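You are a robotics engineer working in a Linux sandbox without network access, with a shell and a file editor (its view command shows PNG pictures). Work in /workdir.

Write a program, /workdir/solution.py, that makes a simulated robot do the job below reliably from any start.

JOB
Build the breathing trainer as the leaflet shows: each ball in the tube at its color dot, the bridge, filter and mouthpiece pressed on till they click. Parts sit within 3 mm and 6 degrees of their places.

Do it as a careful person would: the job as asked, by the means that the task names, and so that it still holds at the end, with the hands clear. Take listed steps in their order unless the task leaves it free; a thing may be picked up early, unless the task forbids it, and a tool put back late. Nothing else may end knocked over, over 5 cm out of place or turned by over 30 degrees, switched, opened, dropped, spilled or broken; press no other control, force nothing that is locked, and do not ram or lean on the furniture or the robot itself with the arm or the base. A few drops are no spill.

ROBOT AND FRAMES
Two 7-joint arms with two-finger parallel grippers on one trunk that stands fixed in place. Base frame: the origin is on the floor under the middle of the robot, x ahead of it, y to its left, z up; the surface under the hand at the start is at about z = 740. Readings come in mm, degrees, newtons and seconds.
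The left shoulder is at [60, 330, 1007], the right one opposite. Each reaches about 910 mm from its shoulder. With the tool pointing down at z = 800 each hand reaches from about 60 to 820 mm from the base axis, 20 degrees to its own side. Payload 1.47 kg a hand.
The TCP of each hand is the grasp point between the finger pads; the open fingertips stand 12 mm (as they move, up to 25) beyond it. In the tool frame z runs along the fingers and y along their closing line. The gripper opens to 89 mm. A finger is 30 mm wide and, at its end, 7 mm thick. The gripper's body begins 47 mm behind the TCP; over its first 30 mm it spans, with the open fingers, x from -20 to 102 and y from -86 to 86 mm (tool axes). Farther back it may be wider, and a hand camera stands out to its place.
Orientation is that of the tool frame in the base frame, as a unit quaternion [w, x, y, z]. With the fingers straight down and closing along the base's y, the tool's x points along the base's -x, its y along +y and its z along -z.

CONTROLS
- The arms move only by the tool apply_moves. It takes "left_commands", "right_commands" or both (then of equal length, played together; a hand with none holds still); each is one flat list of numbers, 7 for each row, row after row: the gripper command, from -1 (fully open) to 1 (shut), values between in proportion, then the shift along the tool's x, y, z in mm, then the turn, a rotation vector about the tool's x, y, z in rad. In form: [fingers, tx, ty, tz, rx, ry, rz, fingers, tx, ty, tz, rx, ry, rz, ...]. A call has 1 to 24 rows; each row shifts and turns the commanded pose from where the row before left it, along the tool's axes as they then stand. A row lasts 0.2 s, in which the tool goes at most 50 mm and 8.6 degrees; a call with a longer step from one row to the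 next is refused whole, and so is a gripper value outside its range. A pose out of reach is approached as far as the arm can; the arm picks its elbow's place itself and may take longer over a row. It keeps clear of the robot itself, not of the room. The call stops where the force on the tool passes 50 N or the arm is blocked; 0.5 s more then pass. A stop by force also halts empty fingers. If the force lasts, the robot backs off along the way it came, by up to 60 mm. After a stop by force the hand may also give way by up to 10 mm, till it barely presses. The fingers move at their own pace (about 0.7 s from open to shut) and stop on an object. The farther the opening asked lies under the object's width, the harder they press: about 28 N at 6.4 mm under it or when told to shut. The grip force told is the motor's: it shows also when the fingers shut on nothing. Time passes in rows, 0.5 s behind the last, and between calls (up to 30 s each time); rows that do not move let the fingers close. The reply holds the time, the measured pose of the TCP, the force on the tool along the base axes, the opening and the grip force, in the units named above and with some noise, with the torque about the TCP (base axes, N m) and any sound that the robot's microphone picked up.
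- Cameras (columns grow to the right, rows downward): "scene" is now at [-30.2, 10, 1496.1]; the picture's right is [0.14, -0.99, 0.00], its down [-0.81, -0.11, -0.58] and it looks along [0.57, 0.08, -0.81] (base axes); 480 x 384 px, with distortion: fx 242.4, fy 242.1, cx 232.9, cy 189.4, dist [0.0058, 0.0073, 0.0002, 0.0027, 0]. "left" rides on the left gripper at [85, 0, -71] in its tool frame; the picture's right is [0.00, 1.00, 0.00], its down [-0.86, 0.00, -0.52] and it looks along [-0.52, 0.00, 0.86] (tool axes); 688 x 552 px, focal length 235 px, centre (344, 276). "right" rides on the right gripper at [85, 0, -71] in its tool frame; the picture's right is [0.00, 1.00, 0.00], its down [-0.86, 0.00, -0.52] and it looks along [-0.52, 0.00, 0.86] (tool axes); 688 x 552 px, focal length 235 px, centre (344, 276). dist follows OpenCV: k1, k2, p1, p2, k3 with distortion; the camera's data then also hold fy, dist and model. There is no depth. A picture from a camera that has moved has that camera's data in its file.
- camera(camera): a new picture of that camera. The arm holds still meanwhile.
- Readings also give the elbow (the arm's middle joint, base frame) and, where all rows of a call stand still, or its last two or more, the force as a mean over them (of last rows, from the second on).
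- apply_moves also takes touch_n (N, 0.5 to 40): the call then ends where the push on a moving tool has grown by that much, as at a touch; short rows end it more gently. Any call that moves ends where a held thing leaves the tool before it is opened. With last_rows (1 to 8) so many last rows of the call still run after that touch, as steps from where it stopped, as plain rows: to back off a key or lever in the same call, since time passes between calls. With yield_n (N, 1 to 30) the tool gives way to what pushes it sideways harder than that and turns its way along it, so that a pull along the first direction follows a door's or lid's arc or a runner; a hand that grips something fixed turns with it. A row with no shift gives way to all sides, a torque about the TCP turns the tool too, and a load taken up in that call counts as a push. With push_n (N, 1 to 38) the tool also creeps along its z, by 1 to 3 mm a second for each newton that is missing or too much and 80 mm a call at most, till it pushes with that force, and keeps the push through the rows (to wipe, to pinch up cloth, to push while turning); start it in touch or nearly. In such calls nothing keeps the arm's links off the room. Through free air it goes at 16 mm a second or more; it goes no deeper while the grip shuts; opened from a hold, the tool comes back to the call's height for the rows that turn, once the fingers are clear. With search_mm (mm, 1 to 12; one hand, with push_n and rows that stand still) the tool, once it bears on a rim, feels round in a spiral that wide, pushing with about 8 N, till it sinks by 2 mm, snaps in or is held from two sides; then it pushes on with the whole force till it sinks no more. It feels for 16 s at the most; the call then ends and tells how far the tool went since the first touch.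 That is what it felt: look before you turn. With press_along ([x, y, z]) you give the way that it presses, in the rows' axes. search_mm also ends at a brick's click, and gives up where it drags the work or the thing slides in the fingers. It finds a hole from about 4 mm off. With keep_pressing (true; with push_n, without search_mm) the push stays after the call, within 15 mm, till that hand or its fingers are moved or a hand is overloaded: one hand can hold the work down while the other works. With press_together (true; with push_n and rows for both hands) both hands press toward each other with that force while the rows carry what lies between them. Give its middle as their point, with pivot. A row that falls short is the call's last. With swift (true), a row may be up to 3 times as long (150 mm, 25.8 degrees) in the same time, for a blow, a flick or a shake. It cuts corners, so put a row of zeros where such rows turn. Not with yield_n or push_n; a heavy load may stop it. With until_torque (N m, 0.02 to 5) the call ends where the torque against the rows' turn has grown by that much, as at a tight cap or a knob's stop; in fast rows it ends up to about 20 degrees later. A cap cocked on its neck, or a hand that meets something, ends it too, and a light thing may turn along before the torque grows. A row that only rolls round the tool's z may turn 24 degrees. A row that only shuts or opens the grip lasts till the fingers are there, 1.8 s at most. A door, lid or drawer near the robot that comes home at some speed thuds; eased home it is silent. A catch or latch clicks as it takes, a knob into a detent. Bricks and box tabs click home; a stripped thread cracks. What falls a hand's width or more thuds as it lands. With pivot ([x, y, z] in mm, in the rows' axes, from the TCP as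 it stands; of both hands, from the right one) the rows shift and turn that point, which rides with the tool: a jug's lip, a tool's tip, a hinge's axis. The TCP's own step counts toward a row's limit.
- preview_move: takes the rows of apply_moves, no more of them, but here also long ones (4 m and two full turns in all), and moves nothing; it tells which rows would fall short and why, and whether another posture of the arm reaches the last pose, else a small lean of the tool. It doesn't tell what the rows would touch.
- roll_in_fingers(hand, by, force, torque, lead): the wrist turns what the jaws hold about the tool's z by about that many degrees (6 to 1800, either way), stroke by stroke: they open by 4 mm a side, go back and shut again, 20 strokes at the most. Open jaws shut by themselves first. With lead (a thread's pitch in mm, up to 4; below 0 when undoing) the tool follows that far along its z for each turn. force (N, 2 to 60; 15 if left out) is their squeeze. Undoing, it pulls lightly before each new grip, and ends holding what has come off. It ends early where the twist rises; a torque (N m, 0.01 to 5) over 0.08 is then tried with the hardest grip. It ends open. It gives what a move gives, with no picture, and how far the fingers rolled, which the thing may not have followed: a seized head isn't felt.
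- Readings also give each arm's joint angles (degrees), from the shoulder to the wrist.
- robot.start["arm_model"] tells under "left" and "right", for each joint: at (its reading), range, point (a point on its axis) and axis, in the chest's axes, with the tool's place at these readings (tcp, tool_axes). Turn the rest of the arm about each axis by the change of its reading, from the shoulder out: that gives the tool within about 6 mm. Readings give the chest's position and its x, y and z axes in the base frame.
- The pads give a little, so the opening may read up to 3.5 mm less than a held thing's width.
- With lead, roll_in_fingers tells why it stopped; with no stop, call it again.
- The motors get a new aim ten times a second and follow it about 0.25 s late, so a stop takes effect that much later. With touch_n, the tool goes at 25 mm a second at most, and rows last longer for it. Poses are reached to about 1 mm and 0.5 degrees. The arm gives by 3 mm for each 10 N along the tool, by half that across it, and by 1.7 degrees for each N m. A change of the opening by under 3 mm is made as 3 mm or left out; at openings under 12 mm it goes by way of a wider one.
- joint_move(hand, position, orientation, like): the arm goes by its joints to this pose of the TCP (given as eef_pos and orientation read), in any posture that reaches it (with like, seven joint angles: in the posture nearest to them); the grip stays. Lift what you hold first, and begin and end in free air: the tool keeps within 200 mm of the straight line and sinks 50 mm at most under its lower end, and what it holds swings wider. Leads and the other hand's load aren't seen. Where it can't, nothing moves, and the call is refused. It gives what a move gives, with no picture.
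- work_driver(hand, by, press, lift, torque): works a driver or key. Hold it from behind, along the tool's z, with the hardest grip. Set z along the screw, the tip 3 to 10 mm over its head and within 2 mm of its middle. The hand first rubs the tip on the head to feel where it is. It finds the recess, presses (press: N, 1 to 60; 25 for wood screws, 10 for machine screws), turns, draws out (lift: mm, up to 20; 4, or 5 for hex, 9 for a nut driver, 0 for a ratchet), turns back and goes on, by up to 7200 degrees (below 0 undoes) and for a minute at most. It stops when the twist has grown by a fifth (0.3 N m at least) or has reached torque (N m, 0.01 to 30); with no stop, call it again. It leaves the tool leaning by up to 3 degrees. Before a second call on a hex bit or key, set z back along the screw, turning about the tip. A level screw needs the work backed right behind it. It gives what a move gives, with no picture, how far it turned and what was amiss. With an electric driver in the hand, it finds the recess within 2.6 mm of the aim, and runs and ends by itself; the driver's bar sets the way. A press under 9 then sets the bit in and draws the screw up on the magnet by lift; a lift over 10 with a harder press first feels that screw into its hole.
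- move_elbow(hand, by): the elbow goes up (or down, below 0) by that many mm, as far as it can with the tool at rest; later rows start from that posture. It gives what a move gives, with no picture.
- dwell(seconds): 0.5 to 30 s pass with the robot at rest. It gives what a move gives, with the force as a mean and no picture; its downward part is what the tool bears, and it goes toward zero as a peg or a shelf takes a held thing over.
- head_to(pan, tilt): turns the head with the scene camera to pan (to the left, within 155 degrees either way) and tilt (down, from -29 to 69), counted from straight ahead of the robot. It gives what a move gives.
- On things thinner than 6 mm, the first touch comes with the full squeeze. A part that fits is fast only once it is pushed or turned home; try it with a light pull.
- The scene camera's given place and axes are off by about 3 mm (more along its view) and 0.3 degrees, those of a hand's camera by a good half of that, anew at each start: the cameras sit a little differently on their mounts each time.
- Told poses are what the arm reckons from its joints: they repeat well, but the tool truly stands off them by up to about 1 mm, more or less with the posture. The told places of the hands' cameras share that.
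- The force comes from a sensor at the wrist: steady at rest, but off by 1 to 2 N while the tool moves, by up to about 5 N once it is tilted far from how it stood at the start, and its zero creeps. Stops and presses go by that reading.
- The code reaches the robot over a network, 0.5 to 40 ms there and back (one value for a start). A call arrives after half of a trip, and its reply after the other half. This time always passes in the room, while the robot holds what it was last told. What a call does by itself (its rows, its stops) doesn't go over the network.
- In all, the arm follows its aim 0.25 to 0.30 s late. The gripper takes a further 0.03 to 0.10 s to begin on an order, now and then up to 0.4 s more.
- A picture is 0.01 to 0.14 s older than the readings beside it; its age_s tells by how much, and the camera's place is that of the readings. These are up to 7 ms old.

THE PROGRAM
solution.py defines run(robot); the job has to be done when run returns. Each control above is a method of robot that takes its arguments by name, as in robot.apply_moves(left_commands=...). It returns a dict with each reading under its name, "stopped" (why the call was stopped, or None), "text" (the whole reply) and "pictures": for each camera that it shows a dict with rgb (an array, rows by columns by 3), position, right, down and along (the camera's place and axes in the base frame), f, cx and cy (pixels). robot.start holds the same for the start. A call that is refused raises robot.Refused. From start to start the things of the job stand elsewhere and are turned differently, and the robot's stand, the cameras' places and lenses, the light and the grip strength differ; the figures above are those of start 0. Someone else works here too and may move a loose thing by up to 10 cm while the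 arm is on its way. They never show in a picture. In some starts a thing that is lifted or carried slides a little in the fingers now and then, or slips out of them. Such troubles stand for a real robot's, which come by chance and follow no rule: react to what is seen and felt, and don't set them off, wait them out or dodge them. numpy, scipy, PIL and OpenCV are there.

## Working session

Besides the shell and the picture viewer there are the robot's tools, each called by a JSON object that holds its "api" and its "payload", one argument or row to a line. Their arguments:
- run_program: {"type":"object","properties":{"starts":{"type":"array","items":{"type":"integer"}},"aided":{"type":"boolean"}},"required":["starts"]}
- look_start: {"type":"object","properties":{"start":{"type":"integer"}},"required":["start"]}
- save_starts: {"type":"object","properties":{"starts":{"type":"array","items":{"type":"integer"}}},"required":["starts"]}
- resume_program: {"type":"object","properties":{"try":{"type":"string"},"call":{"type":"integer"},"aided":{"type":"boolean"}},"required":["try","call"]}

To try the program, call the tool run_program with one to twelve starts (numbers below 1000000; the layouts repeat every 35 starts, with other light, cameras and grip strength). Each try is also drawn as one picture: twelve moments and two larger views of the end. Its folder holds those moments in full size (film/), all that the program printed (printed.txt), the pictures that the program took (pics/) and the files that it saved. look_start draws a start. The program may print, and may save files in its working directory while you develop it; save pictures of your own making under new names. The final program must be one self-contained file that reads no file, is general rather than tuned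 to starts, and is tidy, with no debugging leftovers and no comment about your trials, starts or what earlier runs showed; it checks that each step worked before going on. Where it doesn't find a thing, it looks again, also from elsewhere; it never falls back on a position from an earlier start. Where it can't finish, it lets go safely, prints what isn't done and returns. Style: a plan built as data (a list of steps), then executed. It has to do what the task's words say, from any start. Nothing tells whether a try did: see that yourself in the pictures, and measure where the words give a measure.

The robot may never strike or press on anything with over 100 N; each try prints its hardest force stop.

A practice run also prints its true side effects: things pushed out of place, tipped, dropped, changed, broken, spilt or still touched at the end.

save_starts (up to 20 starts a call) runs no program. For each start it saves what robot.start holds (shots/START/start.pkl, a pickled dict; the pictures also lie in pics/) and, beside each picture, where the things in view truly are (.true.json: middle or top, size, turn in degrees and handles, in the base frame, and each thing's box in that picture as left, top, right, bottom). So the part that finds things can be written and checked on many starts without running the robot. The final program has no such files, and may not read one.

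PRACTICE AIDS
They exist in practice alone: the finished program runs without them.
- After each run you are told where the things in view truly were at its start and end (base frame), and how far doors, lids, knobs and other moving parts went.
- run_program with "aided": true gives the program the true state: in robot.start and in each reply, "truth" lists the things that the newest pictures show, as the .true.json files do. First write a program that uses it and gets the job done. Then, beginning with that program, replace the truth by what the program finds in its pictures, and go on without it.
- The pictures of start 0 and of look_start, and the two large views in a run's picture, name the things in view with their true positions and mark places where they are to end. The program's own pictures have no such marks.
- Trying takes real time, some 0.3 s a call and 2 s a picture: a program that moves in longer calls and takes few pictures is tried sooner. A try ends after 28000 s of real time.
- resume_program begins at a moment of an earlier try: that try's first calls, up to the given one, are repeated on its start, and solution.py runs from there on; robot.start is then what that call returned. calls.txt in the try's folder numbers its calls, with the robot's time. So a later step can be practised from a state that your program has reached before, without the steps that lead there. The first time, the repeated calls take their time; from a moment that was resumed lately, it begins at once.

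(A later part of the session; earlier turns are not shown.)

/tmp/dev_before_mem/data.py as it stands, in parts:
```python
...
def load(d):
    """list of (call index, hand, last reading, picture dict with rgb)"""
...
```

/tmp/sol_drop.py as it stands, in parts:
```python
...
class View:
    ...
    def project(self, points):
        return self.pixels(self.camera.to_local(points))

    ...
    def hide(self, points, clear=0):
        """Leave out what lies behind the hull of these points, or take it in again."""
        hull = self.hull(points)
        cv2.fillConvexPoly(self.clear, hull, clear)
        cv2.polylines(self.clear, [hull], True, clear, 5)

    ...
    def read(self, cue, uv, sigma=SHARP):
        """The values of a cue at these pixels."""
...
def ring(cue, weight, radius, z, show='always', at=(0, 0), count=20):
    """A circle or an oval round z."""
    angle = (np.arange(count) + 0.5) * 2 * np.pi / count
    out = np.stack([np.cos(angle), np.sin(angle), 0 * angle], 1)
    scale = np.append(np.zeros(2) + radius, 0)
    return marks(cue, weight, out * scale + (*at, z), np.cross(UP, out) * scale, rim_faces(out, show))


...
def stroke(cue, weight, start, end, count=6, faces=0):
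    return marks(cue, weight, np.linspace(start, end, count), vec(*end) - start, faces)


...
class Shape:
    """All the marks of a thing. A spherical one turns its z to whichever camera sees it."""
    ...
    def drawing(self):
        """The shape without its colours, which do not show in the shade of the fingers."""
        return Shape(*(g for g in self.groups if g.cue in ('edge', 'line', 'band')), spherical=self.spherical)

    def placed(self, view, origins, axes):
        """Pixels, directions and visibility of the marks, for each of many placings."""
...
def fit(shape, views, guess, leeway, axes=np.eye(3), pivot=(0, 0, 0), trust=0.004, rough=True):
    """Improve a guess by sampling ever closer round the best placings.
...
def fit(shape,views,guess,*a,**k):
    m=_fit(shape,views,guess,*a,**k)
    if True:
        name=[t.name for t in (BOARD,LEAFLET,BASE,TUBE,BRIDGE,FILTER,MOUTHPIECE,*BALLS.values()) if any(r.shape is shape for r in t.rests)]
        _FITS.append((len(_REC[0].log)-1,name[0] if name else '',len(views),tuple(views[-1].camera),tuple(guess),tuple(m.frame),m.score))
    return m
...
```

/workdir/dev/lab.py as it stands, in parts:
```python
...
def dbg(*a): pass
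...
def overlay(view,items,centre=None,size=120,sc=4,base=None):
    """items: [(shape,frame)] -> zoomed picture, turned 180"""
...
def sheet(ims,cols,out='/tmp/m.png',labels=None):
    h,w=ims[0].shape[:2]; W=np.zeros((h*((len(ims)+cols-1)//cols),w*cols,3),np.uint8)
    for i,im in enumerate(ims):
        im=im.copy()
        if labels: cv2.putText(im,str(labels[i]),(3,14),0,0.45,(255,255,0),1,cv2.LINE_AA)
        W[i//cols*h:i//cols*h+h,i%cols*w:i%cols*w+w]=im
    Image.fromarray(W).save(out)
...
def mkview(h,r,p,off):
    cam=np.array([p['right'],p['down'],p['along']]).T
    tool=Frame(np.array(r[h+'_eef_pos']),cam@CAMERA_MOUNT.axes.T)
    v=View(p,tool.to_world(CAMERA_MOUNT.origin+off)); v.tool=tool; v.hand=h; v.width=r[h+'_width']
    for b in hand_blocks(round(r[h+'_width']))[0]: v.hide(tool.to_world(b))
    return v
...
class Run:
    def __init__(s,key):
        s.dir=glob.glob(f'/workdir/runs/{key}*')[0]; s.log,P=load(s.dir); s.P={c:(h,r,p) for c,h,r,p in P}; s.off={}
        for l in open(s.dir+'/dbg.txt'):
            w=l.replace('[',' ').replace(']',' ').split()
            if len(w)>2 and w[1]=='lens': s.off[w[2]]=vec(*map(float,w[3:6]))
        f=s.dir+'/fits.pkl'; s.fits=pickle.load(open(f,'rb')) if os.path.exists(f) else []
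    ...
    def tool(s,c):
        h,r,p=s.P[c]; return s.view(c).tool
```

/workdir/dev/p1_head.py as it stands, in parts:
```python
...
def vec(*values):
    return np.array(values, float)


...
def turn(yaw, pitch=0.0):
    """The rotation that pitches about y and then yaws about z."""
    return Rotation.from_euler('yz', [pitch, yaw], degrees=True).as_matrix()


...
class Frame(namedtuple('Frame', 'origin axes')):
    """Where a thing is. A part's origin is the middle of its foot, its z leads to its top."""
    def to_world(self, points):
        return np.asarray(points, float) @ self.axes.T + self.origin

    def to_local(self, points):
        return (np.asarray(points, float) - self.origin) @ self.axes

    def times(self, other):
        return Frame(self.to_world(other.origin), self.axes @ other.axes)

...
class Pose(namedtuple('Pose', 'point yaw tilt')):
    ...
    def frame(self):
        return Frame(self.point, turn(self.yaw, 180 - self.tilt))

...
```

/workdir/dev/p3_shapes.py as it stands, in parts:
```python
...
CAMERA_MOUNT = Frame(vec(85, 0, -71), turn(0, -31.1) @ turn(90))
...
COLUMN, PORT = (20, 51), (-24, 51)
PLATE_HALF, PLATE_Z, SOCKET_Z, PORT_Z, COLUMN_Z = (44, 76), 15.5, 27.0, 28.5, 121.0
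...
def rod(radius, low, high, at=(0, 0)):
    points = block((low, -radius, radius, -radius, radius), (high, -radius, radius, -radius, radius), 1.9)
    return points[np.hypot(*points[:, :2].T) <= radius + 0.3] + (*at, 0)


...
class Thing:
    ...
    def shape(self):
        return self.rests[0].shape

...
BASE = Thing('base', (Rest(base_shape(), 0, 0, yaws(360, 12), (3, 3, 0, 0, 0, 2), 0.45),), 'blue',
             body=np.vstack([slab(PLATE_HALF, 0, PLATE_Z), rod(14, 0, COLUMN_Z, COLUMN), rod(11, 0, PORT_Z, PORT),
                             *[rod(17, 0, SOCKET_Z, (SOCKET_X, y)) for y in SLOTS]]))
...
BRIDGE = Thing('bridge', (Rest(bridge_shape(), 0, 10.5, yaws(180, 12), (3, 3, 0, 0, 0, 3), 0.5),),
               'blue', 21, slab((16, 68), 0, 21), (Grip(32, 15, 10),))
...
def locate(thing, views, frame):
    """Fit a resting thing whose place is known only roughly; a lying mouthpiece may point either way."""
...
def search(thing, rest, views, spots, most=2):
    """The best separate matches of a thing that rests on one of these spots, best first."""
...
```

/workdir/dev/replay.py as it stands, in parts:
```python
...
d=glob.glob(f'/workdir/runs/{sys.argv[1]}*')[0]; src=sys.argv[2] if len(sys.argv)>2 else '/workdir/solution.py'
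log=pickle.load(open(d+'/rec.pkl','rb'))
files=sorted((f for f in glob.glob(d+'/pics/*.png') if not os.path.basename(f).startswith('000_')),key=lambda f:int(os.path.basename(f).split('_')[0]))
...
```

```bash
cd /workdir && cat runs/032_start363/pics/300_left.json | head -c 600; echo; sed -n 296,345p runs/032_start363/calls.txt | awk '{printf "%s:%s ",$1,$2}'; echo; cat > dev/t363.py <<'E'
from lab import *
d='/workdir/runs/032_start363/pics/'; off=vec(0.88,-0.55,0.44); ims=[]
base=Frame(vec(508.8,69.2,749),np.eye(3))
for c in (300,465,580):
    p=json.load(open(f'{d}{c}_left.json')); p['rgb']=np.array(Image.open(f'{d}{c}_left.png').convert('RGB'))
    if 'f' not in p: print(p.keys())
    A=np.array([p['right'],p['down'],p['along']]).T@CAMERA_MOUNT.axes.T; A=Rotation.from_matrix(A).as_matrix()
    tcp=np.array(p['position'])-A@CAMERA_MOUNT.origin
    v=mkview('left',{'left_eef_pos':tcp,'left_width':32},p,off); tool=v.tool
    held=Frame(vec(0,0,29.54),turn(0,180).T@turn(90)); contact=vec(0,0,14.54)
    body=held.to_world(BRIDGE.body); v.hide(tool.to_world(body[abs(body[:,1])<15]),clear=1)
    g=tool.times(held)
    for across,down,swing in ((1.5,.3,1.2),(.6,5,3.6),(3,5,3.6)):
        m=fit(BRIDGE.shape.drawing(),[v],g,(across,.3,down,.4,swing,0),turn(tool.yaw),held.to_local(contact))
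        print(c,(m.frame.origin-g.origin)@turn(tool.yaw),Rotation.from_matrix(m.frame.axes@g.axes.T).as_rotvec(degrees=True)@turn(tool.yaw),round(m.score,3))
        if across==.6: keep=m
    ims.append(overlay(v,[(BRIDGE.shape.drawing(),keep.frame)],size=400,sc=1.5))
    v.hide(keep.frame.to_world(BRIDGE.body)); v.hide(base.to_world(rod(14,27,121,COLUMN)))
    m=locate(BASE,[v],base); base=m.frame; print('   base',base.origin,round(base.yaw,2),round(m.score,2),'tool',tcp,round(tool.yaw,2))
sheet(ims,3)
E
dev/py dev/t363.py
```

```text
{"position": [450.4, 53.9, 984.1], "right": [-1.0, -0.0008, 0.0006], "down": [-0.0004, 0.8547, 0.5191], "along": [-0.0009, 0.5191, -0.8547], "f": 235.0, "cx": 344.0, "cy": 276.0, "age_s": 0.016}
296:406.7 297:407.9 298:409.1 299:410.3 300:411.6 301:413.2 302:414.4 303:415.6 304:416.8 305:417.9 306:419.1 307:420.5 308:422.2 309:423.4 310:424.5 311:425.7 312:426.9 313:428.1 314:429.5 315:431.0 316:432.2 317:433.4 318:434.6 319:435.8 320:437.3 321:438.6 322:439.8 323:441.0 324:442.2 325:443.4 326:444.5 327:445.9 328:447.5 329:448.7 330:449.9 331:451.1 332:452.2 333:453.6 334:455.1 335:456.2 336:457.4 337:458.6 338:459.8 339:461.0 340:462.1 341:463.7 342:465.1 343:466.3 344:467.4 345:468.6 
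300 [ 1.82 -0.04 -0.11] [-0.03 -0.38 -0.  ] 0.357
300 [ 0.55  0.29 -3.67] [ 0.03 -4.73 -0.  ] 0.301
300 [ 2.02 -0.1  -0.49] [ 0.   -0.65 -0.  ] 0.359
   base [509.89  68.16 749.  ] -0.2 0.73 tool [450.29 139.11 913.36] -269.95
465 [ 1.26 -0.07 -0.14] [-0.03 -0.74 -0.  ] 0.374
465 [ 1.27 -0.07 -0.15] [-0.02 -0.75 -0.  ] 0.373
465 [ 1.31 -0.07 -0.22] [-0.02 -0.81  0.  ] 0.374
   base [512.48  61.54 749.  ] -0.26 0.73 tool [452.41 132.44 912.57] 89.81
580 [ 0.57 -0.02  0.05] [-0.04 -0.87  0.  ] 0.383
580 [ 0.52 -0.01  0.15] [-0.05 -0.81 -0.  ] 0.383
580 [ 0.61 -0.05 -0.02] [-0.09 -0.93 -0.  ] 0.382
   base [517.56  60.35 749.  ] 4.01 0.72 tool [452.61 128.89 912.78] -265.92
```

View /tmp/m.png

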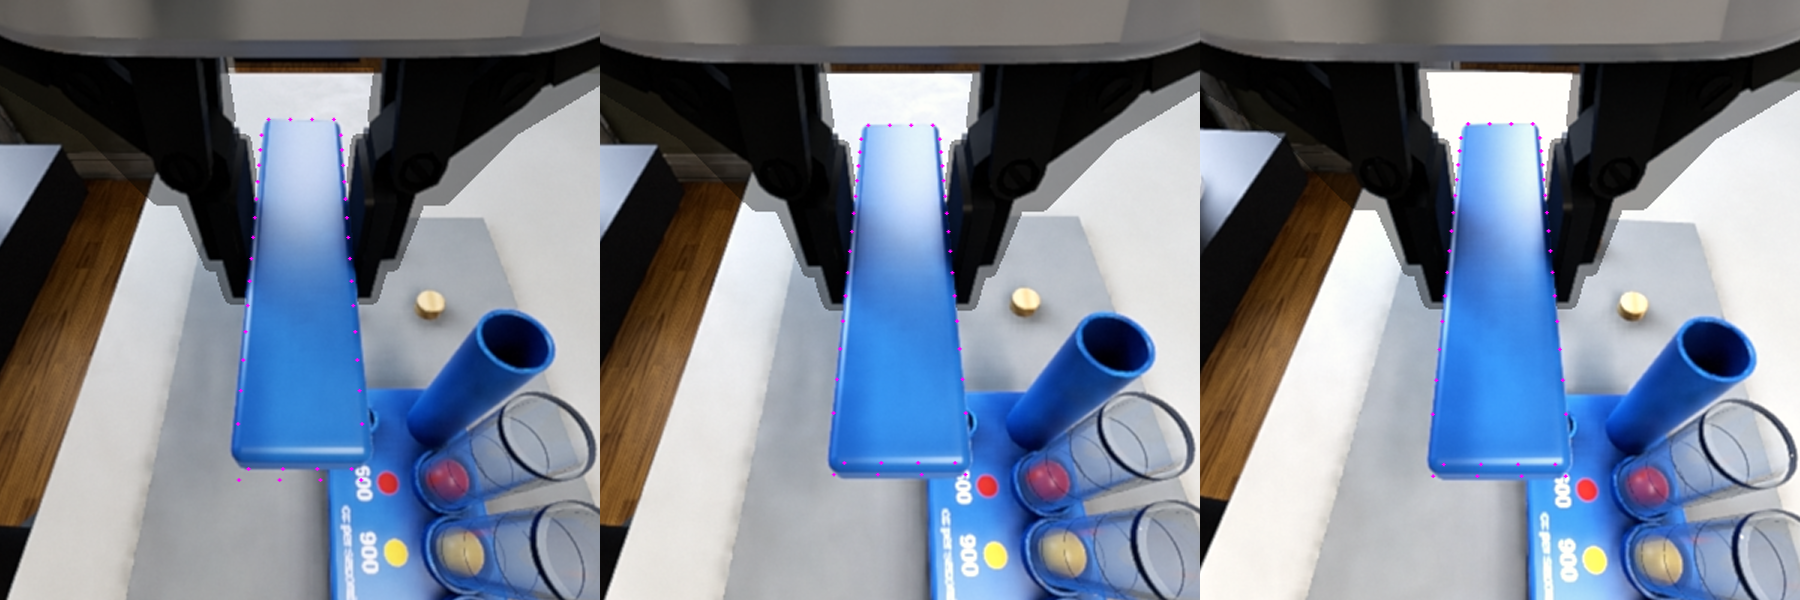

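```bash
cd /workdir && cat > dev/t_col.py <<'E'
from lab import *
import re
TOP=Shape(ring('edge',.5,13.9,COLUMN_Z-0.2,'far',at=COLUMN,count=24),ring('edge',.5,11.6,COLUMN_Z,at=COLUMN,count=24))
S=[]
for d in sorted(glob.glob('/workdir/runs/0[23]*')):
    if not os.path.exists(d+'/rec.pkl') or int(d.split('/')[-1][:3])<20: continue
    L=open(d+'/dbg.txt').read().splitlines()
    if not any('in hand bridge' in l for l in L): continue
    try: R=Run(os.path.basename(d))
    except Exception: continue
    last='';aim=None
    for i,l in enumerate(L):
        if 'in hand' in l:
            last=l.split()[3]; c=int(l[1:l.index(']')]); hand=vec(*map(float,re.search(r'off \[(.*?)\]',l)[1].split())); sw=float(re.search(r'turn \[(.*?)\]',l)[1].split()[1])
        if '] travel' in l: arm=l.split()[2]
        if last!='bridge': continue
        m=re.search(r'^\[(\d+)\] thread \[(.*?)\] short (\S+) off \[(.*?)\]',l)
        if m:
            if aim is None: aim=np.array(R.log[int(m[1])][2][arm+'_eef_pos'][:2])-list(map(float,m[4].split())); n=0
            n+=1
        if aim is not None and 'SETBACK' in l: aim=None
        if aim is not None and 'eased' in l:
            r=R.log[int(l[1:l.index(']')])][2]; off=np.array(r[arm+'_eef_pos'][:2])-aim; aim=None
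            F=[f for f in R.fits if f[0]==c]; base=Frame(*[f for f in F if f[1]=='base'][0][5])
            S.append((os.path.basename(d),arm,n,off,hand,sw,tuple(base),R.P[c],R.off[arm],[(f[4],f[5],f[6]) for f in F[:2]]))
pickle.dump(S,open('/tmp/col.pkl','wb')); print(len(S))
E
dev/py dev/t_col.py; cat > dev/t_col2.py <<'E'
from lab import *
S=pickle.load(open('/tmp/col.pkl','rb')); ims=[]
for s in S[::5][:12]:
    v=mkview(*s[7],s[8]); base=Frame(*s[6]); K=6; xs=np.arange(-22,22,1/K)
    G=base.to_world(np.stack(np.broadcast_arrays(20+xs[None,:],51-xs[:,None],121),-1))
    im=cv2.remap(v.raw,v.project(G),None,cv2.INTER_CUBIC)
    for r in (14,11.5): cv2.circle(im,(22*K,22*K),int(r*K),(255,0,255),1,cv2.LINE_AA)
    ims.append(im)
sheet(ims,6,labels=[f'{s[0][-3:]} {s[1][0]} {s[3].round(1)}' for s in S[::5]])
E
dev/py dev/t_col2.py
```

```text
50
```

View /tmp/m.png

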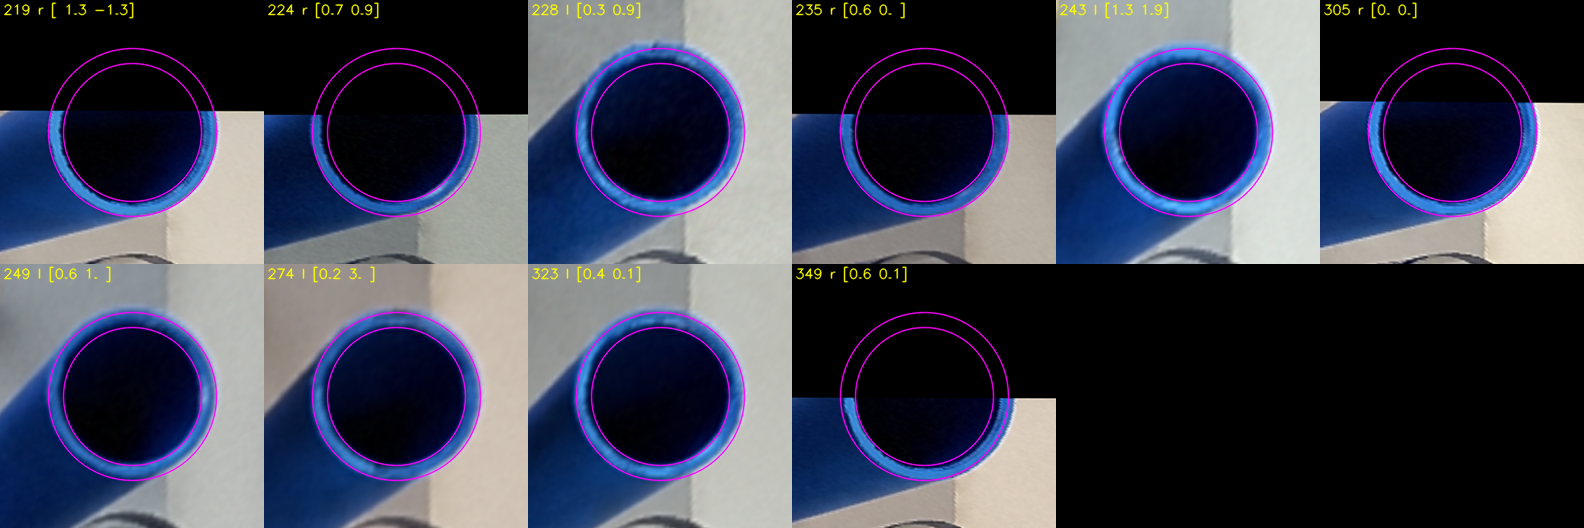

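```bash
cd /workdir && cat > dev/t_col3.py <<'E'
from lab import *
S=pickle.load(open('/tmp/col.pkl','rb')); X=[]
for s in S:
    sg=1 if s[1]=='left' else -1
    v=mkview(*s[7],s[8]); fw=turn(v.tool.yaw)[:2,0]
    X.append((s[3]@fw,s[4][0],s[5],s[4][2],s[8][0],s[8][2],s[2],sg))
X=np.array(X); o=np.argsort(X[:,0])
print('need  inhand swing dz lensx lensz nudges arm')
for i in o: print(S[i][0][-3:],X[i])
print(np.corrcoef(X[:,:6].T)[0])
A=np.c_[X[:,1],X[:,7],np.ones(len(X))]; w=np.linalg.lstsq(A,X[:,0],rcond=None)[0]; print(w,(X[:,0]-A@w).std(),X[:,0].std())
A=np.c_[X[:,1:6],X[:,7],np.ones(len(X))]; w=np.linalg.lstsq(A,X[:,0],rcond=None)[0]; print(w,(X[:,0]-A@w).std())
E
dev/py dev/t_col3.py
```

```text
need  inhand swing dz lensx lensz nudges arm
224 [-0.87  0.64 -1.43 -0.07  1.48  1.77  1.   -1.  ]
252 [-0.39 -0.53 -0.96 -0.22  0.83  2.49  1.   -1.  ]
250 [-0.36  0.76 -1.39 -0.17  3.18 -0.8   1.   -1.  ]
225 [-0.32  0.   -0.72 -0.01 -0.04  1.5   1.    1.  ]
242 [-0.26  0.94 -1.46  0.14  3.98 -2.2   1.   -1.  ]
240 [-0.25 -0.28 -0.74 -0.08 -0.57  2.1   1.    1.  ]
244 [-0.24  0.46 -1.37  0.02  0.69 -0.02  1.   -1.  ]
231 [-0.19 -1.64 -1.54 -0.25 -0.71  2.59  1.   -1.  ]
349 [-0.12 -1.02 -1.06  0.07 -2.4   1.18  1.   -1.  ]
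246 [-0.1   1.66 -0.34 -0.12  0.06  1.39  1.   -1.  ]
227 [-0.06  1.17 -1.16 -0.12 -0.12 -0.26  1.    1.  ]
346 [-0.06  0.65 -1.21 -0.07  0.26 -0.89  1.   -1.  ]
223 [-0.05  0.48 -1.12 -0.12  0.34 -1.99  1.    1.  ]
235 [-0.02  0.1  -1.81 -1.08  0.79 -0.82  1.   -1.  ]
305 [ 0.    0.51 -1.24  0.18  1.76 -1.26  1.   -1.  ]
253 [ 0.01  0.1  -1.24 -0.12 -0.23 -1.18  1.    1.  ]
374 [ 0.03  1.27 -1.74 -0.17 -0.57  3.41  1.    1.  ]
226 [ 0.04  0.94 -1.49  0.09 -0.49  3.33  1.   -1.  ]
323 [ 0.07 -0.32 -0.64  0.07 -1.54  1.22  1.    1.  ]
301 [ 0.15 -1.77 -1.76 -0.08  1.67 -0.79  1.   -1.  ]
251 [ 0.17  0.82 -1.61  0.06  1.93 -2.86  1.    1.  ]
377 [ 0.19 -0.57 -0.99 -0.15  0.98  1.44  1.    1.  ]
320 [ 0.4  -0.24 -2.68  0.1  -0.25  1.08  1.   -1.  ]
363 [ 0.44  0.05 -1.79 -3.88  0.88  0.44  1.    1.  ]
220 [ 0.52 -0.19 -0.93 -0.02  0.17 -2.19  1.    1.  ]
236 [ 0.52 -0.17 -0.73 -0.07 -1.24  2.87  1.    1.  ]
326 [ 0.64  0.53 -0.81 -0.09  1.27 -4.22  1.   -1.  ]
222 [ 0.65  0.61 -1.11  0.12  1.13 -2.62  1.    1.  ]
339 [ 0.87  0.02 -1.03 -0.09  2.66 -2.29  1.   -1.  ]
228 [ 0.87  0.05 -1.74 -0.36 -0.33  2.49  1.    1.  ]
249 [ 0.96 -0.14 -1.35 -0.14  0.81 -0.85  1.    1.  ]
332 [ 0.99  0.53  0.11 -0.33  0.09 -0.    1.    1.  ]
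245 [ 1.2   0.81 -0.55  0.05  1.8   0.07  1.    1.  ]
264 [ 1.2   1.24 -1.53  0.06  1.73 -1.93  1.    1.  ]
219 [ 1.34  2.72  0.46 -0.21  0.32 -0.28  1.   -1.  ]
241 [ 1.55  0.53  0.88 -0.54  1.5  -2.35  1.   -1.  ]
232 [ 1.62  2.76 -0.3  -0.11  2.89 -2.79  2.    1.  ]
243 [ 1.87  3.    0.55 -0.06 -0.27 -2.99  1.    1.  ]
344 [ 1.92  0.3   0.13 -0.28  1.97 -1.5   1.    1.  ]
247 [ 2.02  2.57 -0.64 -0.29  0.95 -1.02  2.    1.  ]
342 [ 2.04  0.9  -0.04 -0.2   1.39  0.54  2.    1.  ]
336 [ 2.38  2.07 -0.28 -0.11  0.77  3.21  2.   -1.  ]
233 [ 2.49  0.66  0.42 -0.28  0.27  2.47  1.    1.  ]
248 [ 2.57  3.39 -0.29 -0.05  1.68 -2.57  1.    1.  ]
303 [ 2.78  2.47 -0.59 -0.13 -2.65  2.32  1.    1.  ]
238 [ 2.84  0.68 -0.35 -0.13 -0.74  1.63  1.    1.  ]
230 [ 2.87  2.13  0.49 -0.21 -0.12  0.25  2.    1.  ]
274 [ 2.96  0.99 -0.72 -0.17  4.8  -1.94  1.    1.  ]
221 [ 2.98  0.51 -0.39 -0.19  0.59 -1.99  2.    1.  ]
356 [ 3.72  3.78 -0.48 -0.1   3.1  -2.1   7.    1.  ]
[ 1.    0.6   0.61 -0.    0.16 -0.19]
[0.52 0.37 0.42] 0.849932799166918 1.1487027150836455
[ 0.33  0.62 -0.09  0.12  0.03  0.32  1.  ] 0.7497296879990937
```

```bash
cd /workdir && cat > dev/t_col4.py <<'E'
from lab import *
S=pickle.load(open('/tmp/col.pkl','rb')); ims=[];labs=[]
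for key in ('224','250','251','374','332','232','247','248','274','221','356','233'):
    s=[s for s in S if s[0].endswith(key)][0]; v=mkview(*s[7],s[8]); g=Frame(*s[9][0][0]); f=Frame(*s[9][0][1])
    sg=np.sign(g.to_local(v.camera.origin)[1]); im=[]
    for end,z in ((-68*sg,19),(68*sg,14)):
        c=v.project(g.to_world((0,end,z))); K=4 if end*sg>0 else 8; W,H=120*4//K,120//K*1
        o=c-(W/2,H/2)
        t=cv2.warpAffine(v.raw,np.array([[K,0,-o[0]*K],[0,K,-o[1]*K]],float),(480,120),flags=cv2.INTER_CUBIC)
        for fr,col in ((g,(0,255,0)),(f,(255,0,255))):
            uv,run,shown=[a[0] for a in BRIDGE.shape.placed(v,fr.origin[None],fr.axes[None])]
            for p,cue,w,sh in zip(uv,BRIDGE.shape.cues,BRIDGE.shape.weight,shown):
                if cue=='edge' and w>0 and sh>0: cv2.circle(t,tuple(np.round((p-o)*K*16).astype(int).tolist()),28,col,-1,cv2.LINE_AA,4)
        im.append(t[::-1,::-1])
    ims.append(np.ascontiguousarray(np.vstack(im))); labs.append(f'{key} need {s[3]@turn(v.tool.yaw)[:2,0]:.1f} inhand {s[4][0]:.1f} sw {s[5]:.1f}')
sheet(ims,3,labels=labs)
E
dev/py dev/t_col4.py
```

```text
(no output)
```

View /tmp/m.png

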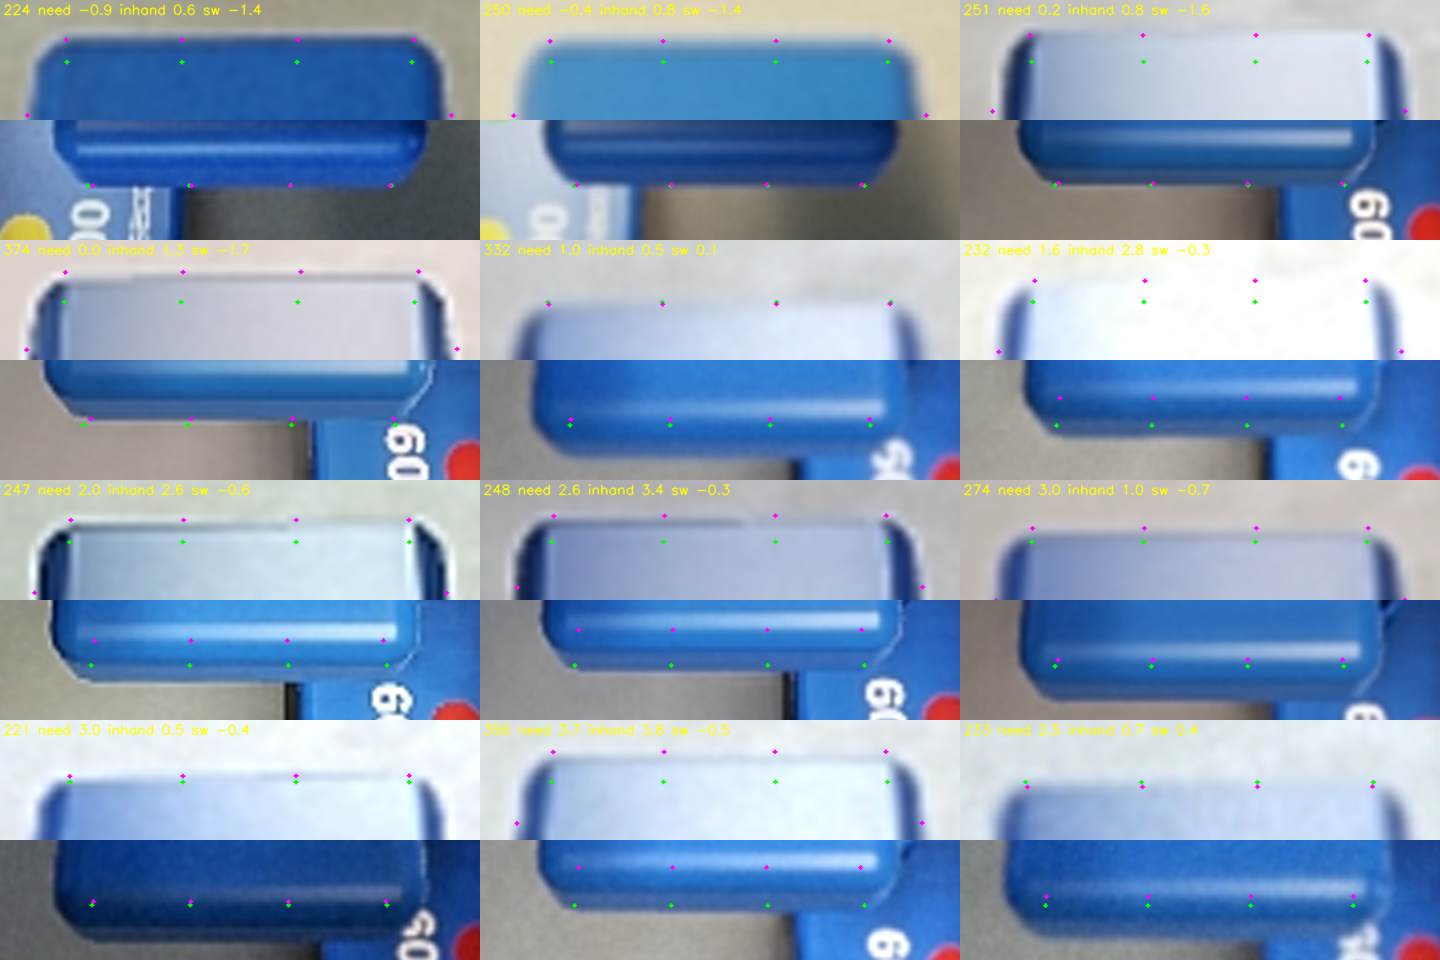

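```bash
cd /workdir && cat > dev/t_col5.py <<'E'
from lab import *
S=pickle.load(open('/tmp/col.pkl','rb'))
def mk(far=(66.1,20.8),near=(68,11.5),wb=0.25,side=(15.9,18.3),wn=.2,wf=.25,ws=.2):
    G=[]
    for s in (1,-1):
        def across(cue,w,y,z,face): return stroke(cue,w,(-11,s*y,z),(11,s*y,z),8,(0,face*s,0))
        G+=[across('edge',wf,*far,-1),across('edge',wn,*near,1),across('blue',wb,near[0]-1.4,near[1],1),
            across('blue',-wb,near[0]+1.2,near[1],1),stroke('edge',ws,(s*side[0],-60,side[1]),(s*side[0],60,side[1]),16)]
    return Shape(*G)
V=[]
for s in S:
    v=mkview(*s[7],s[8]); g=Frame(*s[9][0][0]); body=v.tool.to_local(g.to_world(BRIDGE.body)); v.hide(v.tool.to_world(body[abs(body[:,1])<15]),clear=1); V.append(v)
def test(sh,show=False):
    X=[]
    for s,v in zip(S,V):
        g=Frame(*s[9][0][0]); T=turn(v.tool.yaw); (_,n,ns),(_,sl,ss)=s[9]; old=Frame(*(sl if ss>max(1.15*ns+.02,.25) else n))
        near,slid=(fit(sh,[v],g,(a,.3,d,.4,w,0),T,(0,0,15)) for a,d,w in ((1.5,.3,1.2),(.6,5,3.6)))
        isl=slid.score>max(1.15*near.score+.02,.25); m=slid if isl else near
        need=s[3]@T[:2,0]; o=(m.frame.origin-g.origin)@T
        X.append((need,need-(old.origin-m.frame.origin)@T[:,0],o[0],o[1],o[2],(Rotation.from_matrix(m.frame.axes@g.axes.T).as_rotvec(degrees=True)@T)[1],near.score,slid.score,isl,(slid.frame.origin-g.origin)[2]))
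        if show: print(s[0][-3:],s[1][0],np.array(X[-1]))
    X=np.array(X); print('mean',X.mean(0),'\nsd  ',X.std(0),flush=True); return X
if __name__=='__main__': test(mk(),True)
E
dev/py dev/t_col5.py
```

```text
219 r [ 1.34 -2.43 -1.06  0.04  0.33  0.02  0.74  0.74  0.    0.46]
220 l [ 0.52  0.13 -0.58 -0.07  0.1  -0.04  0.61  0.61  0.    0.17]
221 l [ 2.98 -0.28 -2.75 -0.09  0.02 -1.06  0.6   0.45  0.   -0.17]
222 l [ 0.65  0.15  0.1   0.02  0.43 -0.1   0.62  0.65  0.    1.34]
223 l [-0.05 -0.37  0.16 -0.06 -0.13 -0.35  0.66  0.67  0.   -0.61]
224 r [-0.87 -1.37  0.13 -0.    0.21 -0.39  0.69  0.69  0.    0.56]
225 l [-0.32 -0.54 -0.21 -0.06  0.12 -0.27  0.59  0.59  0.    0.3 ]
241 r [ 1.55 -1.68 -2.69  0.12 -0.53  0.06  0.74  0.57  0.   -1.6 ]
226 r [ 0.04 -0.67  0.24  0.03  0.29 -0.64  0.68  0.68  0.    0.85]
227 l [-0.06 -0.73  0.5  -0.01  0.02 -0.4   0.55  0.55  0.    0.09]
228 l [ 0.87  0.43 -0.4  -0.09 -0.1  -0.76  0.61  0.61  0.   -0.28]
230 l [ 2.87 -0.74 -1.47 -0.01  0.07 -0.13  0.58  0.55  0.   -3.13]
231 r [-0.19 -0.61 -2.06 -0.16  0.01 -0.53  0.73  0.72  0.   -0.02]
232 l [ 1.62 -1.94 -0.81 -0.05  0.25 -0.91  0.51  0.52  0.    0.63]
233 l [ 2.49 -0.73 -2.55  0.14 -0.1  -0.61  0.6   0.48  0.   -0.55]
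235 r [-0.02 -0.78 -0.66  0.04 -0.15 -0.33  0.73  0.73  0.   -0.25]
236 l [ 0.52  0.19 -0.5  -0.04  0.11 -0.79  0.53  0.53  0.   -0.68]
238 l [ 2.84 -0.21 -2.36 -0.24  0.08 -1.25  0.6   0.45  0.   -0.07]
240 l [-0.25 -0.67 -0.7  -0.04  0.09  0.22  0.61  0.62  0.    0.31]
242 r [-0.26 -0.74  0.47 -0.07  0.33 -0.53  0.73  0.73  0.    0.87]
243 l [ 1.87 -1.34 -0.2  -0.1  -0.09 -0.3   0.62  0.62  0.   -0.49]
244 r [-0.24 -0.49  0.2  -0.03  0.3  -0.85  0.73  0.73  0.    0.71]
264 l [ 1.2   0.54  0.57  0.11  0.19 -0.8   0.6   0.6   0.    0.52]
301 r [ 0.15 -0.24 -2.15 -0.09  0.16 -0.83  0.68  0.64  0.   -6.13]
303 l [ 2.78 -0.85 -1.16 -0.15  0.03 -1.16  0.58  0.57  0.   -0.37]
305 r [ 0.   -0.4   0.11 -0.08  0.29 -0.36  0.71  0.71  0.    0.79]
245 l [ 1.2  -2.15 -2.55  0.14  0.24 -0.97  0.58  0.49  0.    0.88]
246 r [-0.1  -3.75 -1.99  0.09  0.33 -0.82  0.69  0.55  0.    0.12]
247 l [ 2.02 -1.39 -0.84  0.02 -0.05 -1.21  0.6   0.59  0.   -0.21]
248 l [ 2.57 -0.87 -0.05  0.06  0.17 -0.97  0.6   0.61  0.    0.8 ]
249 l [ 0.96  0.33 -0.77 -0.2  -0.24 -0.43  0.56  0.57  0.   -0.59]
250 r [-0.36 -0.83  0.29 -0.    0.05 -0.46  0.73  0.73  0.    0.15]
251 l [ 0.17 -0.24  0.42  0.01  0.23 -0.71  0.56  0.58  0.    1.03]
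252 r [-0.39 -0.82 -0.96 -0.02 -0.07 -0.02  0.71  0.71  0.   -0.19]
253 l [ 0.01 -0.41 -0.32  0.1   0.06 -0.29  0.62  0.62  0.    0.16]
274 l [ 2.96 -0.57 -2.54 -0.11  0.18 -1.25  0.63  0.51  0.   -0.25]
339 r [ 0.87 -1.22 -2.07 -0.11  0.3  -1.1   0.69  0.66  0.   -6.12]
342 l [ 2.04 -1.07 -2.22 -0.09 -0.   -1.02  0.63  0.52  0.    0.26]
346 r [-0.06 -0.55  0.16 -0.09  0.21 -0.2   0.75  0.75  0.    0.43]
320 r [ 0.4   0.04 -0.61  0.17  0.28 -1.79  0.66  0.71  0.    1.6 ]
323 l [ 0.07 -0.54 -0.93 -0.11  0.1   0.08  0.6   0.6   0.    0.15]
326 r [ 0.64  0.37  0.26 -0.02 -0.17 -0.12  0.67  0.67  0.   -0.27]
332 l [ 0.99 -2.1  -2.56  0.04 -0.1  -0.05  0.59  0.56  0.   -6.02]
336 r [ 2.38 -1.53 -1.84 -0.11  0.33 -0.84  0.68  0.65  0.   -2.78]
344 l [ 1.92 -1.45 -3.07 -0.1   0.01 -0.43  0.67  0.51  0.   -0.13]
349 r [-0.12 -0.57 -1.47  0.05  0.35 -0.02  0.69  0.69  0.    0.71]
356 l [ 3.72 -0.56 -0.49 -0.09  0.19 -0.21  0.61  0.61  0.    0.59]
374 l [ 0.03 -0.35  0.89 -0.16  0.06 -0.87  0.67  0.67  0.    0.16]
377 l [ 0.19 -0.24 -1.   -0.02  0.01 -0.05  0.55  0.55  0.   -0.4 ]
363 l [ 0.44 -1.68 -2.07  0.5  -0.24  1.73  0.58  0.65  0.   -4.74]
mean [ 0.89 -0.77 -0.92 -0.02  0.09 -0.5   0.64  0.62  0.   -0.43] 
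sd   [1.15 0.8  1.09 0.12 0.19 0.54 0.06 0.08 0.   1.78]
```

```bash
cd /workdir && ls && ls dev | head -100 && cat dev/build.sh && wc -l dev/p[0-9]_*.py dev/final_v1.py && ls runs | tail -30
```

```text
dev
pics
runs
shots
solution.py
start0
build.sh
calls.py
data.py
drop.py
ed.py
ends.py
exp.sh
final_v1.py
geo.py
hand_look.py
hand_look2.py
hand_look3.py
lab.py
lint.py
lost.py
lt3.py
lt4.py
lt5.py
mem.py
mini.py
mont.py
p1_head.py
p2_vision.py
p3_shapes.py
p4_ground.py
p5_arm.py
p6_plan.py
p7_job.py
py
raw.py
rec.py
replay.py
show.py
sum.sh
t363.py
t_col.py
t_col2.py
t_col3.py
t_col4.py
t_col5.py
t_collect.py
t_knuckle.py
t_search.py
x_hand.py
#!/bin/bash
# build.sh [final | N]   (N: dev build that takes the first N steps as done, for resume_program)
cd /workdir
if [ "$1" = final ]; then cat dev/p[0-9]_*.py | grep -v '^ *dbg(' > solution.py; else cat dev/p[0-9]_*.py dev/rec.py > solution.py
 if [ -n "$1" ]; then cat >> solution.py <<P
_init=Scene.__init__
def _i(s,*a):
    _init(s,*a); s.done=s.plan[:$1]
Scene.__init__=_i
_co=Job.carry_out
Job.carry_out=lambda s,step: step in s.scene.plan[:$1] or _co(s,step)
P
 fi
fi
python -c "import ast;ast.parse(open('solution.py').read())" && wc -l solution.py
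   110 dev/p1_head.py
   312 dev/p2_vision.py
   275 dev/p3_shapes.py
    86 dev/p4_ground.py
   167 dev/p5_arm.py
    86 dev/p6_plan.py
   673 dev/p7_job.py
  1685 dev/final_v1.py
  3394 total
028_start302
028_start303
028_start304
029_start339
029_start342
029_start346
030_start36
031_start320
031_start323
031_start326
031_start332
031_start336
031_start344
031_start349
031_start356
031_start374
031_start377
032_start350
032_start351
032_start352
032_start353
032_start354
032_start357
032_start359
032_start360
032_start362
032_start363
032_start364
032_start365
033_start363
```

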